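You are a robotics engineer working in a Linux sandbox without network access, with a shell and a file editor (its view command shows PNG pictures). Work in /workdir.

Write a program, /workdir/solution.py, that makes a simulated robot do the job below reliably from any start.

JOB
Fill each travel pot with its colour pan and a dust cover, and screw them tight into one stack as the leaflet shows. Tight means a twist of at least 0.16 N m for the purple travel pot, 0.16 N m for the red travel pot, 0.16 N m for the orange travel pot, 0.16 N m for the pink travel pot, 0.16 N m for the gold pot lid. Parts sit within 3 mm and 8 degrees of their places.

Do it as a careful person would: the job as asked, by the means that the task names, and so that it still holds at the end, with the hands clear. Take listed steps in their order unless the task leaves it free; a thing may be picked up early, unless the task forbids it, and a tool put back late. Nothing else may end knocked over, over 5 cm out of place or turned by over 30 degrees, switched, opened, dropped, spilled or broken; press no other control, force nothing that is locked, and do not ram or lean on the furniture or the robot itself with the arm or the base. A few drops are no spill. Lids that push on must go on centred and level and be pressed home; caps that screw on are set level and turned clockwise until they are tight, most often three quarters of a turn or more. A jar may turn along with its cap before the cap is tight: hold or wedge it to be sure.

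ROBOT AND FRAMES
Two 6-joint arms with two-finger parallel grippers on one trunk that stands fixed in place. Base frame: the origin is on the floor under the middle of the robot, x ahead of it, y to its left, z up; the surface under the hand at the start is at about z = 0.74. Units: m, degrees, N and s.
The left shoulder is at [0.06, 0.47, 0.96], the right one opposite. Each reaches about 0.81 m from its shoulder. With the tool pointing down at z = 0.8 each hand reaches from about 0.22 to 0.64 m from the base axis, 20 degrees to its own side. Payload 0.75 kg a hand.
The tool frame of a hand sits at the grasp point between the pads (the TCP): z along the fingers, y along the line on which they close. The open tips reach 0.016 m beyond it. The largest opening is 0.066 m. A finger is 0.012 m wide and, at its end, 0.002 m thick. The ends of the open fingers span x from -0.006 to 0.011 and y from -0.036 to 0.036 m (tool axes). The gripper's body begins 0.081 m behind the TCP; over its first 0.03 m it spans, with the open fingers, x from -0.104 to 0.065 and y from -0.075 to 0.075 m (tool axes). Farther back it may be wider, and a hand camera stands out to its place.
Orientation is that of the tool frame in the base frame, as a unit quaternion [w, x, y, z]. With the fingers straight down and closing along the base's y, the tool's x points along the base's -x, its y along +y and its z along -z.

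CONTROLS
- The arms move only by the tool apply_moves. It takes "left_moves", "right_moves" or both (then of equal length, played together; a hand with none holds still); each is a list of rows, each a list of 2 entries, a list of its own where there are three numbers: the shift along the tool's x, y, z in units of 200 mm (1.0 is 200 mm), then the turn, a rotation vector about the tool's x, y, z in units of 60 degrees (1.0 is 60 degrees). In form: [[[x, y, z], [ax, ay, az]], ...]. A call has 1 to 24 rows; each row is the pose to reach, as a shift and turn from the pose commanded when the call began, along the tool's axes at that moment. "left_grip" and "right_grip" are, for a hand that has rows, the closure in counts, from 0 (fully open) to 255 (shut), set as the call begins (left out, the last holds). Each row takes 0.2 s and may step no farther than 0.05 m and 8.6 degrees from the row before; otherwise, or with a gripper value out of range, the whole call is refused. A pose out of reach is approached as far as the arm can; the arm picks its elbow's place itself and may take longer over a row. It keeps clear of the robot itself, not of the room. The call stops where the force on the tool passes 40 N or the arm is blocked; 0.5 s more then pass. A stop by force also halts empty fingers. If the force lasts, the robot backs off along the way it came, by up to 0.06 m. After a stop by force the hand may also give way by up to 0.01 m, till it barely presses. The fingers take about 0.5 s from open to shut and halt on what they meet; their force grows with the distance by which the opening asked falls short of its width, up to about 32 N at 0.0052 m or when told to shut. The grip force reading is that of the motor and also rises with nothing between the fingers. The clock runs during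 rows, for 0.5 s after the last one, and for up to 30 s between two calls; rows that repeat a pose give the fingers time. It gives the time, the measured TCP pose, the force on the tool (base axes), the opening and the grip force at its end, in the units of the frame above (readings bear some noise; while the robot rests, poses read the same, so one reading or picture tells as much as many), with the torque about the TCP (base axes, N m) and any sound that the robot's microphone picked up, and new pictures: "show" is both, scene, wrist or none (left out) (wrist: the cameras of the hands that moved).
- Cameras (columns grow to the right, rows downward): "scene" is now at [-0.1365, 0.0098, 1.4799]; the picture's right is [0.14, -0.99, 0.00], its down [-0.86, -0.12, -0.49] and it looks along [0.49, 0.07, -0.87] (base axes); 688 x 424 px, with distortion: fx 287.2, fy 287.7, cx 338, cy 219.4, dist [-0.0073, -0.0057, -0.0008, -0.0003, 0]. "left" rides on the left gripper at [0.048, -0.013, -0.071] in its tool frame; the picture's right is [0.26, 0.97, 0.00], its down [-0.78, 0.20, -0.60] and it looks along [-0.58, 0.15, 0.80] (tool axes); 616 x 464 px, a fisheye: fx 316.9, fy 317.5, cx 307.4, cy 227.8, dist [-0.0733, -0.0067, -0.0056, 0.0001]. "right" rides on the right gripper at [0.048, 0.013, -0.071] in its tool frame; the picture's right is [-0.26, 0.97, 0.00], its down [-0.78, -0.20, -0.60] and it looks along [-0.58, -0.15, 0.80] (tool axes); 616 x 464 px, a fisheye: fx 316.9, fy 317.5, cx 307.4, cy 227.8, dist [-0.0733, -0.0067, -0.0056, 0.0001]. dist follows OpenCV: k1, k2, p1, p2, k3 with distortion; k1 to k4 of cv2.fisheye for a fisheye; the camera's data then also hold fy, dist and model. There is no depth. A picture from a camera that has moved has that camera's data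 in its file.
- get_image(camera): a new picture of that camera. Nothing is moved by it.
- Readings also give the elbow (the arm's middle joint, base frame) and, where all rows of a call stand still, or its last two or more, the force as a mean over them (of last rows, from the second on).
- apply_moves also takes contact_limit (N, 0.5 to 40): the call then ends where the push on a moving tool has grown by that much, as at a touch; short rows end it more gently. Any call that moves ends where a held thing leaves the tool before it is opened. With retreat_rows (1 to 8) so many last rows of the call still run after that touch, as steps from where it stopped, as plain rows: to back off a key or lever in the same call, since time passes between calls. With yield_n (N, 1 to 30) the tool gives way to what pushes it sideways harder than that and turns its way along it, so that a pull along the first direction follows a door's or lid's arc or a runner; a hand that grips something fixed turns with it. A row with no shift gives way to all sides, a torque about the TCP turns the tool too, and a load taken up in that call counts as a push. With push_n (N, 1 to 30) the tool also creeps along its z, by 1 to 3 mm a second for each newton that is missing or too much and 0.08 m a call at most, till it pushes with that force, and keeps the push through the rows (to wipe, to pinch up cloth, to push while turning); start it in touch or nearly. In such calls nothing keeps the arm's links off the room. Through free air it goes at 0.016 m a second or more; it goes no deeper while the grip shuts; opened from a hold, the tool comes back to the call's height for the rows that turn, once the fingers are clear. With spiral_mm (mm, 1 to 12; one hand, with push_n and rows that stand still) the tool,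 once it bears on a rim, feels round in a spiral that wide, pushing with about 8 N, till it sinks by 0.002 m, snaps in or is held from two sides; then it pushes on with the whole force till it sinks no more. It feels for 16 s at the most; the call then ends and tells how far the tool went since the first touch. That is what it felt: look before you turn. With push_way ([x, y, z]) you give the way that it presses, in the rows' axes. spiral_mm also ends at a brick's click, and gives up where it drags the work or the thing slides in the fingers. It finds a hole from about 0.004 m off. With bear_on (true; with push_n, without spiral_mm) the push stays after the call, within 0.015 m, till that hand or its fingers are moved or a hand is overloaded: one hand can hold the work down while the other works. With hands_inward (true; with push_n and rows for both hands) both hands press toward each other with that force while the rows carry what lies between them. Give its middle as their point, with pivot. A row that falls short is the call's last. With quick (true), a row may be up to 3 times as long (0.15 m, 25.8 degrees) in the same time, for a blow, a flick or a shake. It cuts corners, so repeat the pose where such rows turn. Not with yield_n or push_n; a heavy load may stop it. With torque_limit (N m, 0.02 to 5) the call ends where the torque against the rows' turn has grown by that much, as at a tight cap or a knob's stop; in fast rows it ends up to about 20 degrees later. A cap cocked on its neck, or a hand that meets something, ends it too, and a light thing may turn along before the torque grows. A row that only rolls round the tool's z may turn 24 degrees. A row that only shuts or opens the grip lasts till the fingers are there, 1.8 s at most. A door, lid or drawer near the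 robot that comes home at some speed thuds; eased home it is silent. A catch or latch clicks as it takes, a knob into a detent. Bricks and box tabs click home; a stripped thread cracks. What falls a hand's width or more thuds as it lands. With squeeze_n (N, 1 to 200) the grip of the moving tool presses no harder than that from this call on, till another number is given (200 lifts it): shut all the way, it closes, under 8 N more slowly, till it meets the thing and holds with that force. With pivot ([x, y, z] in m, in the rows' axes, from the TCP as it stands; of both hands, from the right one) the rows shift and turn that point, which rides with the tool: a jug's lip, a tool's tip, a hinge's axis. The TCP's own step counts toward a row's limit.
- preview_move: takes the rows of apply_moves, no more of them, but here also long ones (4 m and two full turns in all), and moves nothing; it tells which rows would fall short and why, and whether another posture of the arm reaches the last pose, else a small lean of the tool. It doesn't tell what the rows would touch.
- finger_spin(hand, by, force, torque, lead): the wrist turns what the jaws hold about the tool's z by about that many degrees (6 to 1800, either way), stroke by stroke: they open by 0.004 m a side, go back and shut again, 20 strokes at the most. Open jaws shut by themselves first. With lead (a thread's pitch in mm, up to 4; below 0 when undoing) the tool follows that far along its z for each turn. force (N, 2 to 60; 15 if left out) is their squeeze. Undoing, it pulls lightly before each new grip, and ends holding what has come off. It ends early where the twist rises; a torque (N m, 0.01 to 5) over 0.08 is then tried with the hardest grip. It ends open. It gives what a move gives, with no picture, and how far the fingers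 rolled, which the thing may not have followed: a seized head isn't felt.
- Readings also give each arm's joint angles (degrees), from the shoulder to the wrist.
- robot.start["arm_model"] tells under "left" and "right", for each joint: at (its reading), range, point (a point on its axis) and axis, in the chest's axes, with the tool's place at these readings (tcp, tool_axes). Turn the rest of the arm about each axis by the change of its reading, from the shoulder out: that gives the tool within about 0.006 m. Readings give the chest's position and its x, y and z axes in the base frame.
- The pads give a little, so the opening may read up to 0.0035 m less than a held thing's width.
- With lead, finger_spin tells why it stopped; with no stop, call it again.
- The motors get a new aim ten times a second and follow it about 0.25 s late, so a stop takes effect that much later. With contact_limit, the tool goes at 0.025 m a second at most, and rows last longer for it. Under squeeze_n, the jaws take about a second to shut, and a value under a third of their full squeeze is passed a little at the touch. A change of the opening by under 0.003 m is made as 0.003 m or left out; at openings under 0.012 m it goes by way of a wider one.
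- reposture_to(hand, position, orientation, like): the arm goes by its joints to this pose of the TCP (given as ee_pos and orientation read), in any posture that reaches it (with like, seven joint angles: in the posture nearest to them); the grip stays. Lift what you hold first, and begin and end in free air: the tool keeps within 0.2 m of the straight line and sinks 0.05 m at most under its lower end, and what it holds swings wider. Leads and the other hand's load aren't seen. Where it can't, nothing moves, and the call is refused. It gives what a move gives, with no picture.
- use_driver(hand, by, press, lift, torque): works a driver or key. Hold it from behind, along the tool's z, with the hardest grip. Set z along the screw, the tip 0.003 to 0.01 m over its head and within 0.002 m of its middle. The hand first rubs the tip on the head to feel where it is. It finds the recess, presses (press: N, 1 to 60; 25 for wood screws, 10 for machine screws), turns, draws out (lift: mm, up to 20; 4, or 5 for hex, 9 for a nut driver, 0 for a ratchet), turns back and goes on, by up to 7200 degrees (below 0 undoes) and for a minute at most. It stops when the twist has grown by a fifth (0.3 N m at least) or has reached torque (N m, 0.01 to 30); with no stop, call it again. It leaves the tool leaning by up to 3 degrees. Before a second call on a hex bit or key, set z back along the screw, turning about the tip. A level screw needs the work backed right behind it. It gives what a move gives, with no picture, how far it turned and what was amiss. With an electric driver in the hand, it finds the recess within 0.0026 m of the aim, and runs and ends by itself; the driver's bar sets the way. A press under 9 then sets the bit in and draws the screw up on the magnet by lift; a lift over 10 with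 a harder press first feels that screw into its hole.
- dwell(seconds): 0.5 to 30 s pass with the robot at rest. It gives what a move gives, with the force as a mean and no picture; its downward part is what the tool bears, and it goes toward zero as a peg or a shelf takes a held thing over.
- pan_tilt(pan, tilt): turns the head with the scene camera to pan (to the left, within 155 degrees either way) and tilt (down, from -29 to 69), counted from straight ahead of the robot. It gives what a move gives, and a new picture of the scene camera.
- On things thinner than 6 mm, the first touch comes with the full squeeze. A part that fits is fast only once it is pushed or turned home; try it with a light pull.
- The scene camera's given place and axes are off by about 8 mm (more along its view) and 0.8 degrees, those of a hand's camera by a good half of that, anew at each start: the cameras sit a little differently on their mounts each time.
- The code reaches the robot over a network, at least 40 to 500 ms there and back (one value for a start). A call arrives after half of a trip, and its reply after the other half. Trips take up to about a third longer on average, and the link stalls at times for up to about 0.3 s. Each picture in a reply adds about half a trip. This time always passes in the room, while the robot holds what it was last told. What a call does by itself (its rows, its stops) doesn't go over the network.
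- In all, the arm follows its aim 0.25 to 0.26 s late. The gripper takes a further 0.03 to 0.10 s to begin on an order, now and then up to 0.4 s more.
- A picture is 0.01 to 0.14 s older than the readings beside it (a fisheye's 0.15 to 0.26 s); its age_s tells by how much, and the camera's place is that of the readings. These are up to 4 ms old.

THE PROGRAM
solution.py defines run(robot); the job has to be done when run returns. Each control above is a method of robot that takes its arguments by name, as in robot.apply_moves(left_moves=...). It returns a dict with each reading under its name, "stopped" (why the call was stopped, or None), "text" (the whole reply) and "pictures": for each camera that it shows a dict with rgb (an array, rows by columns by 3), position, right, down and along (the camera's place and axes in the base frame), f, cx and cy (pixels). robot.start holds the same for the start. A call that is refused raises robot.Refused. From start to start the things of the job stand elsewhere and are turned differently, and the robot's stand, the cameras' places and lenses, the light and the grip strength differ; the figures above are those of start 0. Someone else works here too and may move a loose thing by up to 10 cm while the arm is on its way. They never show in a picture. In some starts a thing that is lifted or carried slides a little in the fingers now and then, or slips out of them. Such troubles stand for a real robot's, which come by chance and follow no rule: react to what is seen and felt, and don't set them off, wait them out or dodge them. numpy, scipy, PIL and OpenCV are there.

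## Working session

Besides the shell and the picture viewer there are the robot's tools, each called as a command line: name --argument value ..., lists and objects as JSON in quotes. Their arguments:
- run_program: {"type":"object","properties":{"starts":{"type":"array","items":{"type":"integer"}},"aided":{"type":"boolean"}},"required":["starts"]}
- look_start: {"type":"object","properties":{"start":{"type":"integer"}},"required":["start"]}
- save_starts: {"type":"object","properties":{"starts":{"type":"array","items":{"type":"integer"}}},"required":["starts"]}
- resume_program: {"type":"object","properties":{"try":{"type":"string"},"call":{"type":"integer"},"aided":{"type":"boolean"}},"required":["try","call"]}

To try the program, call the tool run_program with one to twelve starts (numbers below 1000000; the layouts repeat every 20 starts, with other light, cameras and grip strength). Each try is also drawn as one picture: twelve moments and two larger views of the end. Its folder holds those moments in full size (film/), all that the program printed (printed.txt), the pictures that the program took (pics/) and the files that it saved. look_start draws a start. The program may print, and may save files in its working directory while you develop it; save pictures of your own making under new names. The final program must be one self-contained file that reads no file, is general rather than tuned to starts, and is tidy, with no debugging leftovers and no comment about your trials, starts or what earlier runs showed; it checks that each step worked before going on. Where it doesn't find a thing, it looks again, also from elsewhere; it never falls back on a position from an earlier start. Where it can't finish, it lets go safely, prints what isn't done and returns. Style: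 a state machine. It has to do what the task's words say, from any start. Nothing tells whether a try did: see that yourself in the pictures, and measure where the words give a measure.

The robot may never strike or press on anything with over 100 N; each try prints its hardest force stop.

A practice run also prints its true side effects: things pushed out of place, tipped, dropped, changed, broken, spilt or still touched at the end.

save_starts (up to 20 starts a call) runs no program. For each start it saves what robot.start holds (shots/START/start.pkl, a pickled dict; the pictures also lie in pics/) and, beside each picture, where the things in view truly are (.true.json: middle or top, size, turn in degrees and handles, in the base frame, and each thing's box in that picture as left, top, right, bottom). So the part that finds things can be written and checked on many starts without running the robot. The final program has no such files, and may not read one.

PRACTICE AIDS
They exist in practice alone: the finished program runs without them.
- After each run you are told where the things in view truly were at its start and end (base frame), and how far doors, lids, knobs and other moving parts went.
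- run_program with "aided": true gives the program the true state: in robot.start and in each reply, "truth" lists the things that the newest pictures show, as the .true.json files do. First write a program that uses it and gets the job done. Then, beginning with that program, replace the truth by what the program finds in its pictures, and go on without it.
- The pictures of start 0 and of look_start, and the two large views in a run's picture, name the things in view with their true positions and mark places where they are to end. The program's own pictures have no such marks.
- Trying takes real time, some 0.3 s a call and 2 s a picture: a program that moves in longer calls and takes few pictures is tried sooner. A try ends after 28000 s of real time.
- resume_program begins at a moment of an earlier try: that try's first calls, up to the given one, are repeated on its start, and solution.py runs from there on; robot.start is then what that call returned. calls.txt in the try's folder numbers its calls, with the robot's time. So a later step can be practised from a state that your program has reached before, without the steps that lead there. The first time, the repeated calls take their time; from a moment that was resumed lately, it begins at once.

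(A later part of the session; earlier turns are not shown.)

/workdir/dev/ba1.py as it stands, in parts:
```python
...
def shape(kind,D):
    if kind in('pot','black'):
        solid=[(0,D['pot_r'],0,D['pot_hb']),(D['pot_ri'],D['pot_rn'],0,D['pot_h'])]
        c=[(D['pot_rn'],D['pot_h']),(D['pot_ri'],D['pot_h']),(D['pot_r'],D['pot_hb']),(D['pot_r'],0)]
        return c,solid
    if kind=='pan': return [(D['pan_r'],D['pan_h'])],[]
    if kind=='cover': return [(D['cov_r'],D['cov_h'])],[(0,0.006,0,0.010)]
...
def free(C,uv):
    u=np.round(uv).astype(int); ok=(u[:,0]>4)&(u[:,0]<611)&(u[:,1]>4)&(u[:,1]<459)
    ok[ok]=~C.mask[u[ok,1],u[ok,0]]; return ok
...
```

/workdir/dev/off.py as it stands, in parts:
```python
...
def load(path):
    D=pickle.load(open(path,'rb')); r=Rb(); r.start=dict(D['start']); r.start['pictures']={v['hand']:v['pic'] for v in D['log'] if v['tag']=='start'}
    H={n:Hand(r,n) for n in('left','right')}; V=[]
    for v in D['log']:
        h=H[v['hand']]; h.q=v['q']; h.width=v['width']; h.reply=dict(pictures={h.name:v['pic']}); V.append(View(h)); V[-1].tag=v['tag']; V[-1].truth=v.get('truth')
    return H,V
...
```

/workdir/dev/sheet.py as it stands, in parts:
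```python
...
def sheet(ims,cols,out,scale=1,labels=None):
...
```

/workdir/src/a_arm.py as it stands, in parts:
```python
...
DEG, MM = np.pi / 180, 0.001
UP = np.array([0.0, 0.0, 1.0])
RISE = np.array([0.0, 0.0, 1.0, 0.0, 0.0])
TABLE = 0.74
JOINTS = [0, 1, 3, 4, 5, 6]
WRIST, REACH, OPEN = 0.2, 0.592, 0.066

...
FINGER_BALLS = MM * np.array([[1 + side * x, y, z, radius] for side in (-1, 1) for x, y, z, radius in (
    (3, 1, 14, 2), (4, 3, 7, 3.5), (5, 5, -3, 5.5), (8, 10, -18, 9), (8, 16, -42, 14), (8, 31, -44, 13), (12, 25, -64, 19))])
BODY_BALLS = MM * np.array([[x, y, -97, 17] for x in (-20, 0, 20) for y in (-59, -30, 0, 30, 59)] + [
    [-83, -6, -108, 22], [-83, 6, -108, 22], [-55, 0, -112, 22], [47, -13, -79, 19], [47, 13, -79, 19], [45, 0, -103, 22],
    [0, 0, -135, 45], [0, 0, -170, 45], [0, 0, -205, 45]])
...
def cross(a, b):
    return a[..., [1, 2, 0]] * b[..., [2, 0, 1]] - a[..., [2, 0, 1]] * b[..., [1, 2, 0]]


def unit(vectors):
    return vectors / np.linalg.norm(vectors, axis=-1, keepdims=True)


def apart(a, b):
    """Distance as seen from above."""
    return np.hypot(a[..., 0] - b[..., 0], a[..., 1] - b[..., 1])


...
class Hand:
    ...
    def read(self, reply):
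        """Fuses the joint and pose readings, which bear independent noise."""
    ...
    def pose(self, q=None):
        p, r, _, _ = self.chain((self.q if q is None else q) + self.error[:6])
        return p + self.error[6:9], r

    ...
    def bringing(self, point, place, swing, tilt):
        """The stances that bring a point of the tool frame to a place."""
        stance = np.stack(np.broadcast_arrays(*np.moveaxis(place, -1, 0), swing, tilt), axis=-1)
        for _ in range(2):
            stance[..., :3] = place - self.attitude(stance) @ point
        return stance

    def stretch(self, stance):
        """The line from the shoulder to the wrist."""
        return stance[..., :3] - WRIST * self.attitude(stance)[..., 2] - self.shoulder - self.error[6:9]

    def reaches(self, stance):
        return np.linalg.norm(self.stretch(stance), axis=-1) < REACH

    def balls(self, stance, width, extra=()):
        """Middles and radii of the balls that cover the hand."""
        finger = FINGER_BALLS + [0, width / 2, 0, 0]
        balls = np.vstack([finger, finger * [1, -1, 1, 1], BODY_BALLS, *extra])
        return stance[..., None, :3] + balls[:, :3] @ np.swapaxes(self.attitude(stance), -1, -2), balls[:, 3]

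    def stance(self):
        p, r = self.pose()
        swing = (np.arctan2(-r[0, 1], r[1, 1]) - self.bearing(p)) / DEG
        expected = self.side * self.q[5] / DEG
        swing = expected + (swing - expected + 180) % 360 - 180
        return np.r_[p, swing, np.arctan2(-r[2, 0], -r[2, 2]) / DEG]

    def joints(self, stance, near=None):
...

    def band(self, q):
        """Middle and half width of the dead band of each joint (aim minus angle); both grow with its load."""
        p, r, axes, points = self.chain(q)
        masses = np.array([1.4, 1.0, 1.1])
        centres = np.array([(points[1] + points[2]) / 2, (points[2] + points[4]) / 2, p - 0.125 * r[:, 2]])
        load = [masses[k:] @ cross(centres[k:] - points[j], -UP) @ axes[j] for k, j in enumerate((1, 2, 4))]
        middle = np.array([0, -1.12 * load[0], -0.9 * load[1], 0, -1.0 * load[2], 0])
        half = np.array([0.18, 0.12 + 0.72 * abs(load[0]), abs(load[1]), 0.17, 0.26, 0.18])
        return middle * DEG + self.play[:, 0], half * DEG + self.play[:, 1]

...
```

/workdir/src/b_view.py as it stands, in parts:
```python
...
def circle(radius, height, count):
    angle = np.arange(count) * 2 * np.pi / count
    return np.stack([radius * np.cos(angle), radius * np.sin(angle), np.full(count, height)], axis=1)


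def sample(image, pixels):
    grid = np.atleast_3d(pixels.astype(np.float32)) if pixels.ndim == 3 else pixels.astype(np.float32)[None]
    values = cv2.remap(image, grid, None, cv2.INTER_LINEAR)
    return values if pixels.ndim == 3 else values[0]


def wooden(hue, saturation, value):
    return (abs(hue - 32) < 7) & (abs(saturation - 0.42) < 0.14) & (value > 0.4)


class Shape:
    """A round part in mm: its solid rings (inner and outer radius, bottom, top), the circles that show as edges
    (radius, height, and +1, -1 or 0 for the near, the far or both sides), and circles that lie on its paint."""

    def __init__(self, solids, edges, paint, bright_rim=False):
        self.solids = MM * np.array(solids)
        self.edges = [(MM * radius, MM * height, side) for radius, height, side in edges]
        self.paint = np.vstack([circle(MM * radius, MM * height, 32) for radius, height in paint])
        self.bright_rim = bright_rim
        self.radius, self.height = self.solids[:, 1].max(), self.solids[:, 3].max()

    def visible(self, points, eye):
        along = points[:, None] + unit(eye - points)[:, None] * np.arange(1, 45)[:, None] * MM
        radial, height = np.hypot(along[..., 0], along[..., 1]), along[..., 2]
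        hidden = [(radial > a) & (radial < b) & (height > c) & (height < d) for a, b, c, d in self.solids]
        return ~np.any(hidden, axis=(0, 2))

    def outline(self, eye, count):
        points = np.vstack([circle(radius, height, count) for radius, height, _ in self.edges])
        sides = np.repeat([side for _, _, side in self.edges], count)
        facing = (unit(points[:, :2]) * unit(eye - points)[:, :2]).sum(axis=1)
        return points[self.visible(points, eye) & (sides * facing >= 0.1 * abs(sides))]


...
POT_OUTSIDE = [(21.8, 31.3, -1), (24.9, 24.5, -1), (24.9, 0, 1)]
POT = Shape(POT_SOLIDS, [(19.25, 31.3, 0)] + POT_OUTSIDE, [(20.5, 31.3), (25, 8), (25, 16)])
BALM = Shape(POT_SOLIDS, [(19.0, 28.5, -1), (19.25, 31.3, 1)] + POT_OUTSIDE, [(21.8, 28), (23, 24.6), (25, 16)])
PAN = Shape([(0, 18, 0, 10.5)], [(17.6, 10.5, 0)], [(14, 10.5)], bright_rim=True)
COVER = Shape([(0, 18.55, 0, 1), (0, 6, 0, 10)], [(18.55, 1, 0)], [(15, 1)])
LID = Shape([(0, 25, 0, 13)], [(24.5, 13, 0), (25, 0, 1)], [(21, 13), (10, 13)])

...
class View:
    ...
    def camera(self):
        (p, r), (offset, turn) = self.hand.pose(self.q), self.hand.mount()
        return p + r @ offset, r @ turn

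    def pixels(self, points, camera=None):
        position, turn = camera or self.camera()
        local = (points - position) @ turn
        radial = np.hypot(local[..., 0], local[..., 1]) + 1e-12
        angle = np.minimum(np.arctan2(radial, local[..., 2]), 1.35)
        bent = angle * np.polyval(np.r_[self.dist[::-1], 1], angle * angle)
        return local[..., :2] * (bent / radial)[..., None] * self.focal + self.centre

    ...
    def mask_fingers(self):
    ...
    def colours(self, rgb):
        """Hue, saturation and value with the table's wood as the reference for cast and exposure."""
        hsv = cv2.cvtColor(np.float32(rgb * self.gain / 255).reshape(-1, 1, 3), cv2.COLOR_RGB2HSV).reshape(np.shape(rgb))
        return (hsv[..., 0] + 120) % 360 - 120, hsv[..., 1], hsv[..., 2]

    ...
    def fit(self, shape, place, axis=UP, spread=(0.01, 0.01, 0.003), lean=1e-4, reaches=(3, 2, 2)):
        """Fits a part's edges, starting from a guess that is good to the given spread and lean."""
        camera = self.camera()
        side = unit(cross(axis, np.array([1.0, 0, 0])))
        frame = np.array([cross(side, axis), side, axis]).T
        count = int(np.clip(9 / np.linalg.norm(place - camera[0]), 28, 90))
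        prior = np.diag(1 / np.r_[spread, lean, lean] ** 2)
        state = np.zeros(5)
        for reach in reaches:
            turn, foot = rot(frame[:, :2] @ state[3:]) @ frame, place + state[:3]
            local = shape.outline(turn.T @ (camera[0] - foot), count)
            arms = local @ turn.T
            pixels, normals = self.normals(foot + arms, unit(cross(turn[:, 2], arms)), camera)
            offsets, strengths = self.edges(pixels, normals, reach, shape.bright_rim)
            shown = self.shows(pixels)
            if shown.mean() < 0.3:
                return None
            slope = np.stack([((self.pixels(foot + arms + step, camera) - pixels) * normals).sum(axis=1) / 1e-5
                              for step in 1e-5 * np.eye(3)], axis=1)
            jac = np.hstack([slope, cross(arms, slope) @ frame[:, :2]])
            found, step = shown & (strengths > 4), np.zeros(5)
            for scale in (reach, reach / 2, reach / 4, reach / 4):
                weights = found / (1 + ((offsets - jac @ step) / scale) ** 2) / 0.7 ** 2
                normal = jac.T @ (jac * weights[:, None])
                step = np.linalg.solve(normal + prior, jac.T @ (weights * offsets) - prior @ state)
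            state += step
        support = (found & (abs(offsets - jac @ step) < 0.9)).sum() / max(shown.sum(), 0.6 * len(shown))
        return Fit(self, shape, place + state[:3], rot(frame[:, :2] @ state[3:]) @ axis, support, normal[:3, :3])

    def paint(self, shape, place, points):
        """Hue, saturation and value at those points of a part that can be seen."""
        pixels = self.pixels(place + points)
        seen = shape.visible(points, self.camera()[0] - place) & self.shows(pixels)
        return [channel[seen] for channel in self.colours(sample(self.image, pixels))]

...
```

View /workdir/view/a.png

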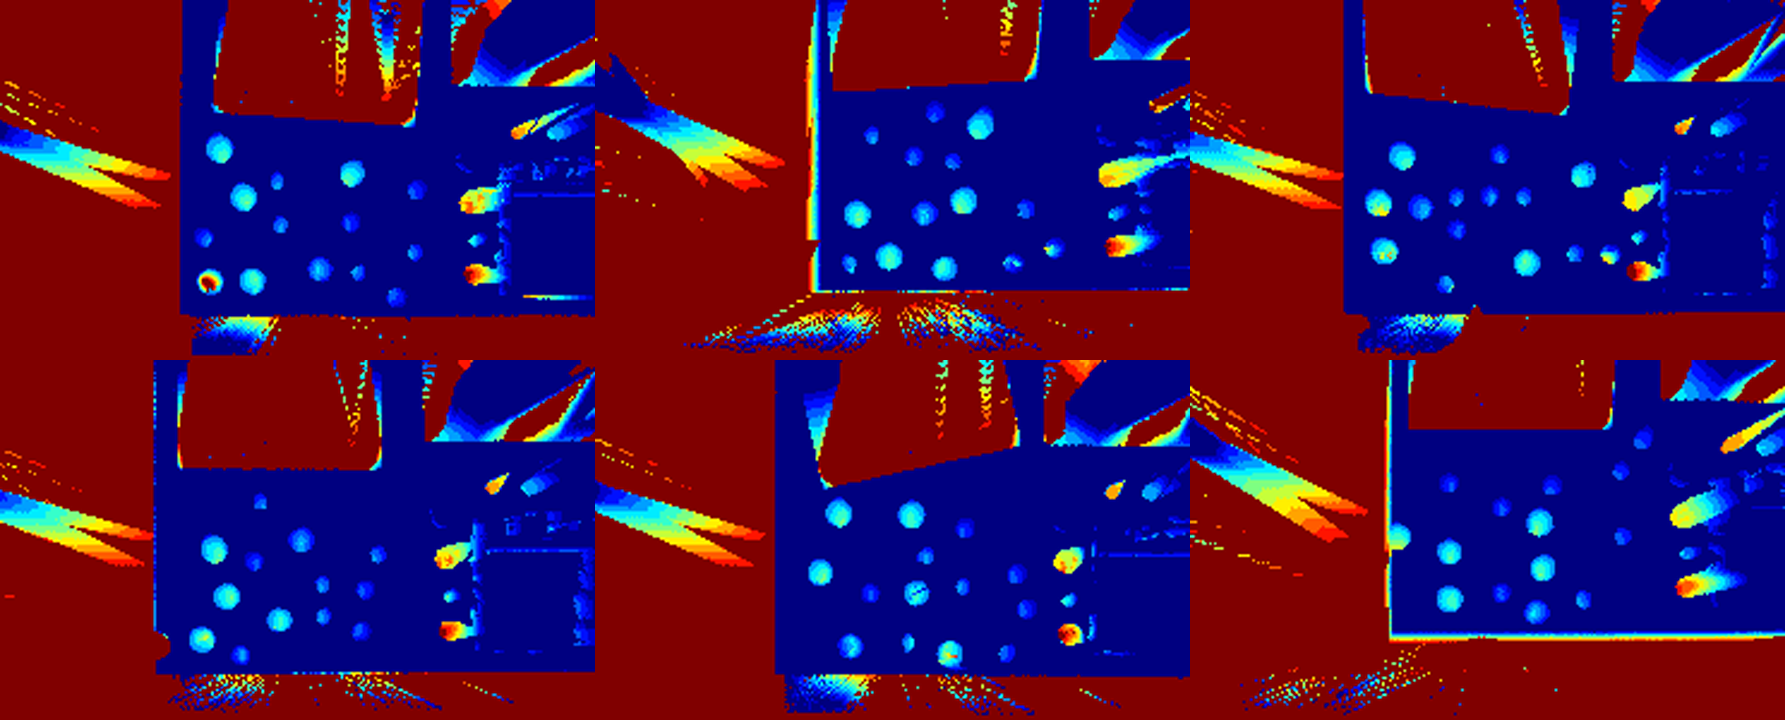

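```bash
cd /workdir && python3 - <<'EOF'
s=open('src/a_arm.py').read()
s=s.replace('''    def balls(self, stance, width, extra=()):
        """Middles and radii of the balls that cover the hand."""
        finger = FINGER_BALLS + [0, width / 2, 0, 0]
        balls = np.vstack([finger, finger * [1, -1, 1, 1], BODY_BALLS, *extra])
''','''    def drawn_in(self, stance):
        """The stances, brought nearer to the shoulder where they are out of reach."""
        line = self.stretch(stance) * [1, 1, 0]
        share = np.sqrt((REACH + 0.006) ** 2 - self.stretch(stance)[..., 2:] ** 2) / np.linalg.norm(line, axis=-1, keepdims=True)
        return np.concatenate([stance[..., :3] - line * np.maximum(1 - share, 0), stance[..., 3:]], axis=-1)

    def balls(self, stance, width):
        """Middles and radii of the balls that cover the hand and the foot of its load."""
        finger = FINGER_BALLS + [0, width / 2, 0, 0]
        balls = np.vstack([finger, finger * [1, -1, 1, 1], BODY_BALLS, *([self.load.balls()] if self.load else [])])
''')
open('src/a_arm.py','w').write(s)
s=open('src/b_view.py').read()
s=s.replace('''    """A round part in mm: its solid rings (inner and outer radius, bottom, top), the circles that show as edges
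    (radius, height, and +1, -1 or 0 for the near, the far or both sides), and circles that lie on its paint."""

    def __init__(self, solids, edges, paint, bright_rim=False):
''','''    """A round part in mm: its solid rings (inner and outer radius, bottom, top), the circles that show as edges
    (radius, height, and +1, -1 or 0 for the near, the far or both sides), circles that lie on its paint, and its
    grip (width, height of the fingertips, and how far above them the pads bear)."""

    def __init__(self, solids, edges, paint, grip, bright_rim=False):
        self.width, self.tips, self.bearing = MM * np.array(grip)
        self.opening = min(self.width + 0.016, OPEN)
''')
s=s.replace('[(20.5, 31.3), (25, 8), (25, 16)])','[(20.5, 31.3), (25, 8), (25, 16)], (49.8, 4, 12))')
s=s.replace('[(21.8, 28), (23, 24.6), (25, 16)])','[(21.8, 28), (23, 24.6), (25, 16)], (49.8, 4, 12))')
s=s.replace('[(14, 10.5)], bright_rim=True)','[(14, 10.5)], (36, 5, 4), bright_rim=True)')
s=s.replace('[(15, 1)])','[(15, 1)], (11, 3.5, 4))')
s=s.replace('[(21, 13), (10, 13)])','[(21, 13), (10, 13)], (50, 3, 6))')
s=s.replace('''class Shape:''','''def upright(axis):
    """A frame whose third axis is the given one."""
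    side = unit(cross(axis, np.array([1.0, 0, 0])))
    return np.array([cross(side, axis), side, axis]).T


class Shape:''')
s=s.replace('''        camera = self.camera()
        side = unit(cross(axis, np.array([1.0, 0, 0])))
        frame = np.array([cross(side, axis), side, axis]).T
''','''        camera, frame = self.camera(), upright(axis)
''')
open('src/b_view.py','w').write(s)
EOF
cat >> src/c_bench.py <<'EOF'


class Part:
    def __init__(self, name, shape, place, height=None):
        self.name, self.shape, self.place, self.height = name, shape, place, height or shape.height


class Load:
    """A part in a hand: its foot and its axis in the tool frame."""

    def __init__(self, hand, part, foot, axis=UP):
        position, turn = hand.pose()
        self.part, self.foot, self.axis = part, turn.T @ (foot - position), turn.T @ axis

    def balls(self):
        ring = np.vstack([circle(self.part.shape.radius - 0.005, 0.005, 10), [0, 0, 0.005]])
        return np.c_[self.foot + ring @ upright(self.axis).T, np.full(len(ring), 0.005)]


class Bench:
    """The loose parts, the bare wood, and the room that all other things leave. Wherever a picture shows wood,
    the line of sight is free."""

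    CORNER, CELL = np.array([0.1, -0.7, TABLE]), np.array([0.005, 0.005, 0.01])

    def __init__(self, views, parts):
        self.parts = parts
        cells = self.CORNER + self.CELL * np.moveaxis(np.mgrid[:160, :280, :1], 0, -1)[:, :, 0]
        heights = np.full(cells.shape[:2], 0.13)
        for view in views:
            wood = cv2.erode(np.float32(wooden(*view.colours(view.image))) * view.mask, np.ones((3, 3)))
            for level in np.arange(0, 0.13, 0.01):
                heights[(sample(wood, view.pixels(cells + level * UP)) > 0.99) & (heights > level)] = level
        for part in parts:
            heights[apart(cells, part.place) < part.shape.radius + 0.012] = 0
        heights = ndimage.grey_opening(heights, size=(3, 3))
        near, right = np.min([part.place[:2] for part in parts], axis=0)
        left = cells[0, (heights[cells[:, 0, 0] > near] == 0).sum(axis=0) > 30, 1].max()
        standing = (ndimage.distance_transform_edt(heights == 0) * self.CELL[0] > 0.034) & (cells[..., 0] > near) & (cells[..., 1] > right - 0.03)
        self.spots = cells[::2, ::2][standing[::2, ::2]]
        heights[(cells[..., 0] < near - 0.02) | (cells[..., 1] > left - 0.01)] = 0
        blobs, _ = ndimage.label(heights > 0)
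        leaflets = (blobs > 0) & (np.bincount(blobs.ravel())[blobs] > 600)
        heights[leaflets] = np.minimum(1.4 * self.CELL[0] * np.cumsum(leaflets, axis=0), 0.23)[leaflets]
        heights[cells[..., 0] < 0.165] = 0.09
        self.heights = heights
        self.field = ndimage.distance_transform_edt(np.arange(32) * self.CELL[2] >= heights[..., None], sampling=self.CELL)

    def others(self, *parts):
        return [part for part in self.parts if part not in parts]

    def room(self, hand, stances, width, parts):
        """How far the hand keeps from the surroundings and the given parts."""
        points, radii = hand.balls(stances, width)
        gaps = ndimage.map_coordinates(self.field, np.moveaxis((points - self.CORNER) / self.CELL, -1, 0), order=1, mode="nearest")
        for part in parts:
            beside, above = apart(points, part.place) - part.shape.radius, points[..., 2] - TABLE - part.height
            gaps = np.minimum(gaps, np.hypot(np.maximum(beside, 0), np.maximum(above, 0)))
        return (gaps - radii).min(axis=-1)

    def route(self, hand, goal, parts):
        """The lowest arch to a stance that keeps clear of everything."""
        share = (1 - np.cos(np.linspace(0, np.pi, 41)))[:, None] / 2
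        line = hand.stance() * (1 - share) + goal * share
        best = -np.inf, None
        for height in np.arange(0, 0.2, 0.01):
            path = hand.drawn_in(line + RISE * height * np.sin(np.pi * share).clip(0) ** 0.35)
            room = self.room(hand, path, hand.width if hand.load else OPEN, parts)
            ends = [room[end] + 0.2 * np.linalg.norm(path[:, :3] - path[end, :3], axis=1) for end in (0, -1)]
            spare = (room - np.minimum(np.minimum(*ends), 0.015)).min()
            if spare > best[0]:
                best = spare, path[1:]
            if spare > -0.002:
                break
        return best[1]

    def grasp(self, hand, shape, place, tilt, parts):
        """Cost and stance of the best grip on a part at a place with a given tilt."""
        swings = np.arange(-150.0, 151, 10)
        stances = gripping(hand, shape, place, swings, tilt)
        usable = hand.reaches(stances) & hand.reaches(stances + HOVER * RISE)
        if not usable.any():
            return np.inf, None
        stances = stances[usable]
        column = stances[:, None] + RISE * HOVER * np.array([[0], [0.4]])
        room = np.minimum(self.room(hand, column, shape.opening, parts).min(axis=1), self.room(hand, stances + HOVER * RISE, OPEN, parts))
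        costs = tilt / 25 + abs(stances[:, 3]) / 400 + (np.maximum(0.014 - room, 0) / 0.007) ** 2
        for k in np.argsort(costs)[:4]:
            if room[k] > 0.002 and hand.can_take(stances[k]):
                return costs[k], stances[k]
        return np.inf, None


def gripping(hand, shape, foot, swing, tilt):
    height = shape.tips + shape.bearing * np.cos(tilt * DEG) + 0.004 * np.sin(tilt * DEG)
    return hand.bringing(np.array([0.001, 0, 0.016 - shape.bearing]), foot + height * UP, swing, tilt)
EOF
python3 - <<'EOF'
s=open('/workdir/src/a_arm.py').read()
s=s.replace('''    def band(self, q):''','''    def can_take(self, stance):
        """Whether the joints allow a stance, well away from the straight wrist."""
        try:
            return abs(self.joints(stance)[4]) > 20 * DEG
        except Trouble:
            return False

    def band(self, q):''')
s=s.replace("WRIST, REACH, OPEN = 0.2, 0.592, 0.066","WRIST, REACH, OPEN, HOVER = 0.2, 0.592, 0.066, 0.048")
open('/workdir/src/a_arm.py','w').write(s)
EOF
cat > dev/d9.py <<'EOF'
exec(open('dev/off.py').read())
SV=pickle.load(open('dev/surv.pkl','rb'))
SH={'pot':POT,'pan':PAN,'cover':COVER,'lid':LID}
def bench_of(s):
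    H,V=load(f'runs/017_start{s}/log.pkl')
    for n,h in H.items(): h.error,h.finger_fit=SV[s]['err'][n]
    V=[v for v in V if v.tag not in (5,6)]
    for v in V: v.mask_fingers()
    parts=[]
    for n,c,p in sorted(SV[s]['parts'],key=lambda x:-x[1]):
        if all(apart(p,q.place)>0.03 for q in parts) and len(parts)<14: parts.append(Part(n,BALM if 'black' in n else SH[n.split()[-1]],p))
    return H,Bench(V,parts)
def show(b):
    im=cv2.applyColorMap(np.uint8(b.heights/0.23*255),cv2.COLORMAP_JET); im=cv2.resize(im,None,fx=2,fy=2,interpolation=0)
    f=lambda p:(int((p[1]+0.7)/0.0025)+1,int((p[0]-0.1)/0.0025)+1)
    for p in b.spots: cv2.circle(im,f(p),0,(0,255,0),-1)
    for p in b.parts: cv2.circle(im,f(p.place),int(p.shape.radius/0.0025),(255,255,255),1)
    return im[::-1,::-1].copy()
if __name__=='__main__':
    ims=[]
    for s in range(9):
        t=time.time();H,b=bench_of(s); print(s,len(b.spots),round(time.time()-t,1)); ims.append(show(b))
    sheet(ims,3,'view/a.png',1)
EOF
python3 dev/d9.py
```

```text
0 1747 0.6
1 1839 0.5
2 1927 0.5
3 1933 0.5
4 1757 0.5
5 1747 0.5
6 1635 0.5
7 1762 0.5
8 1960 0.5
```

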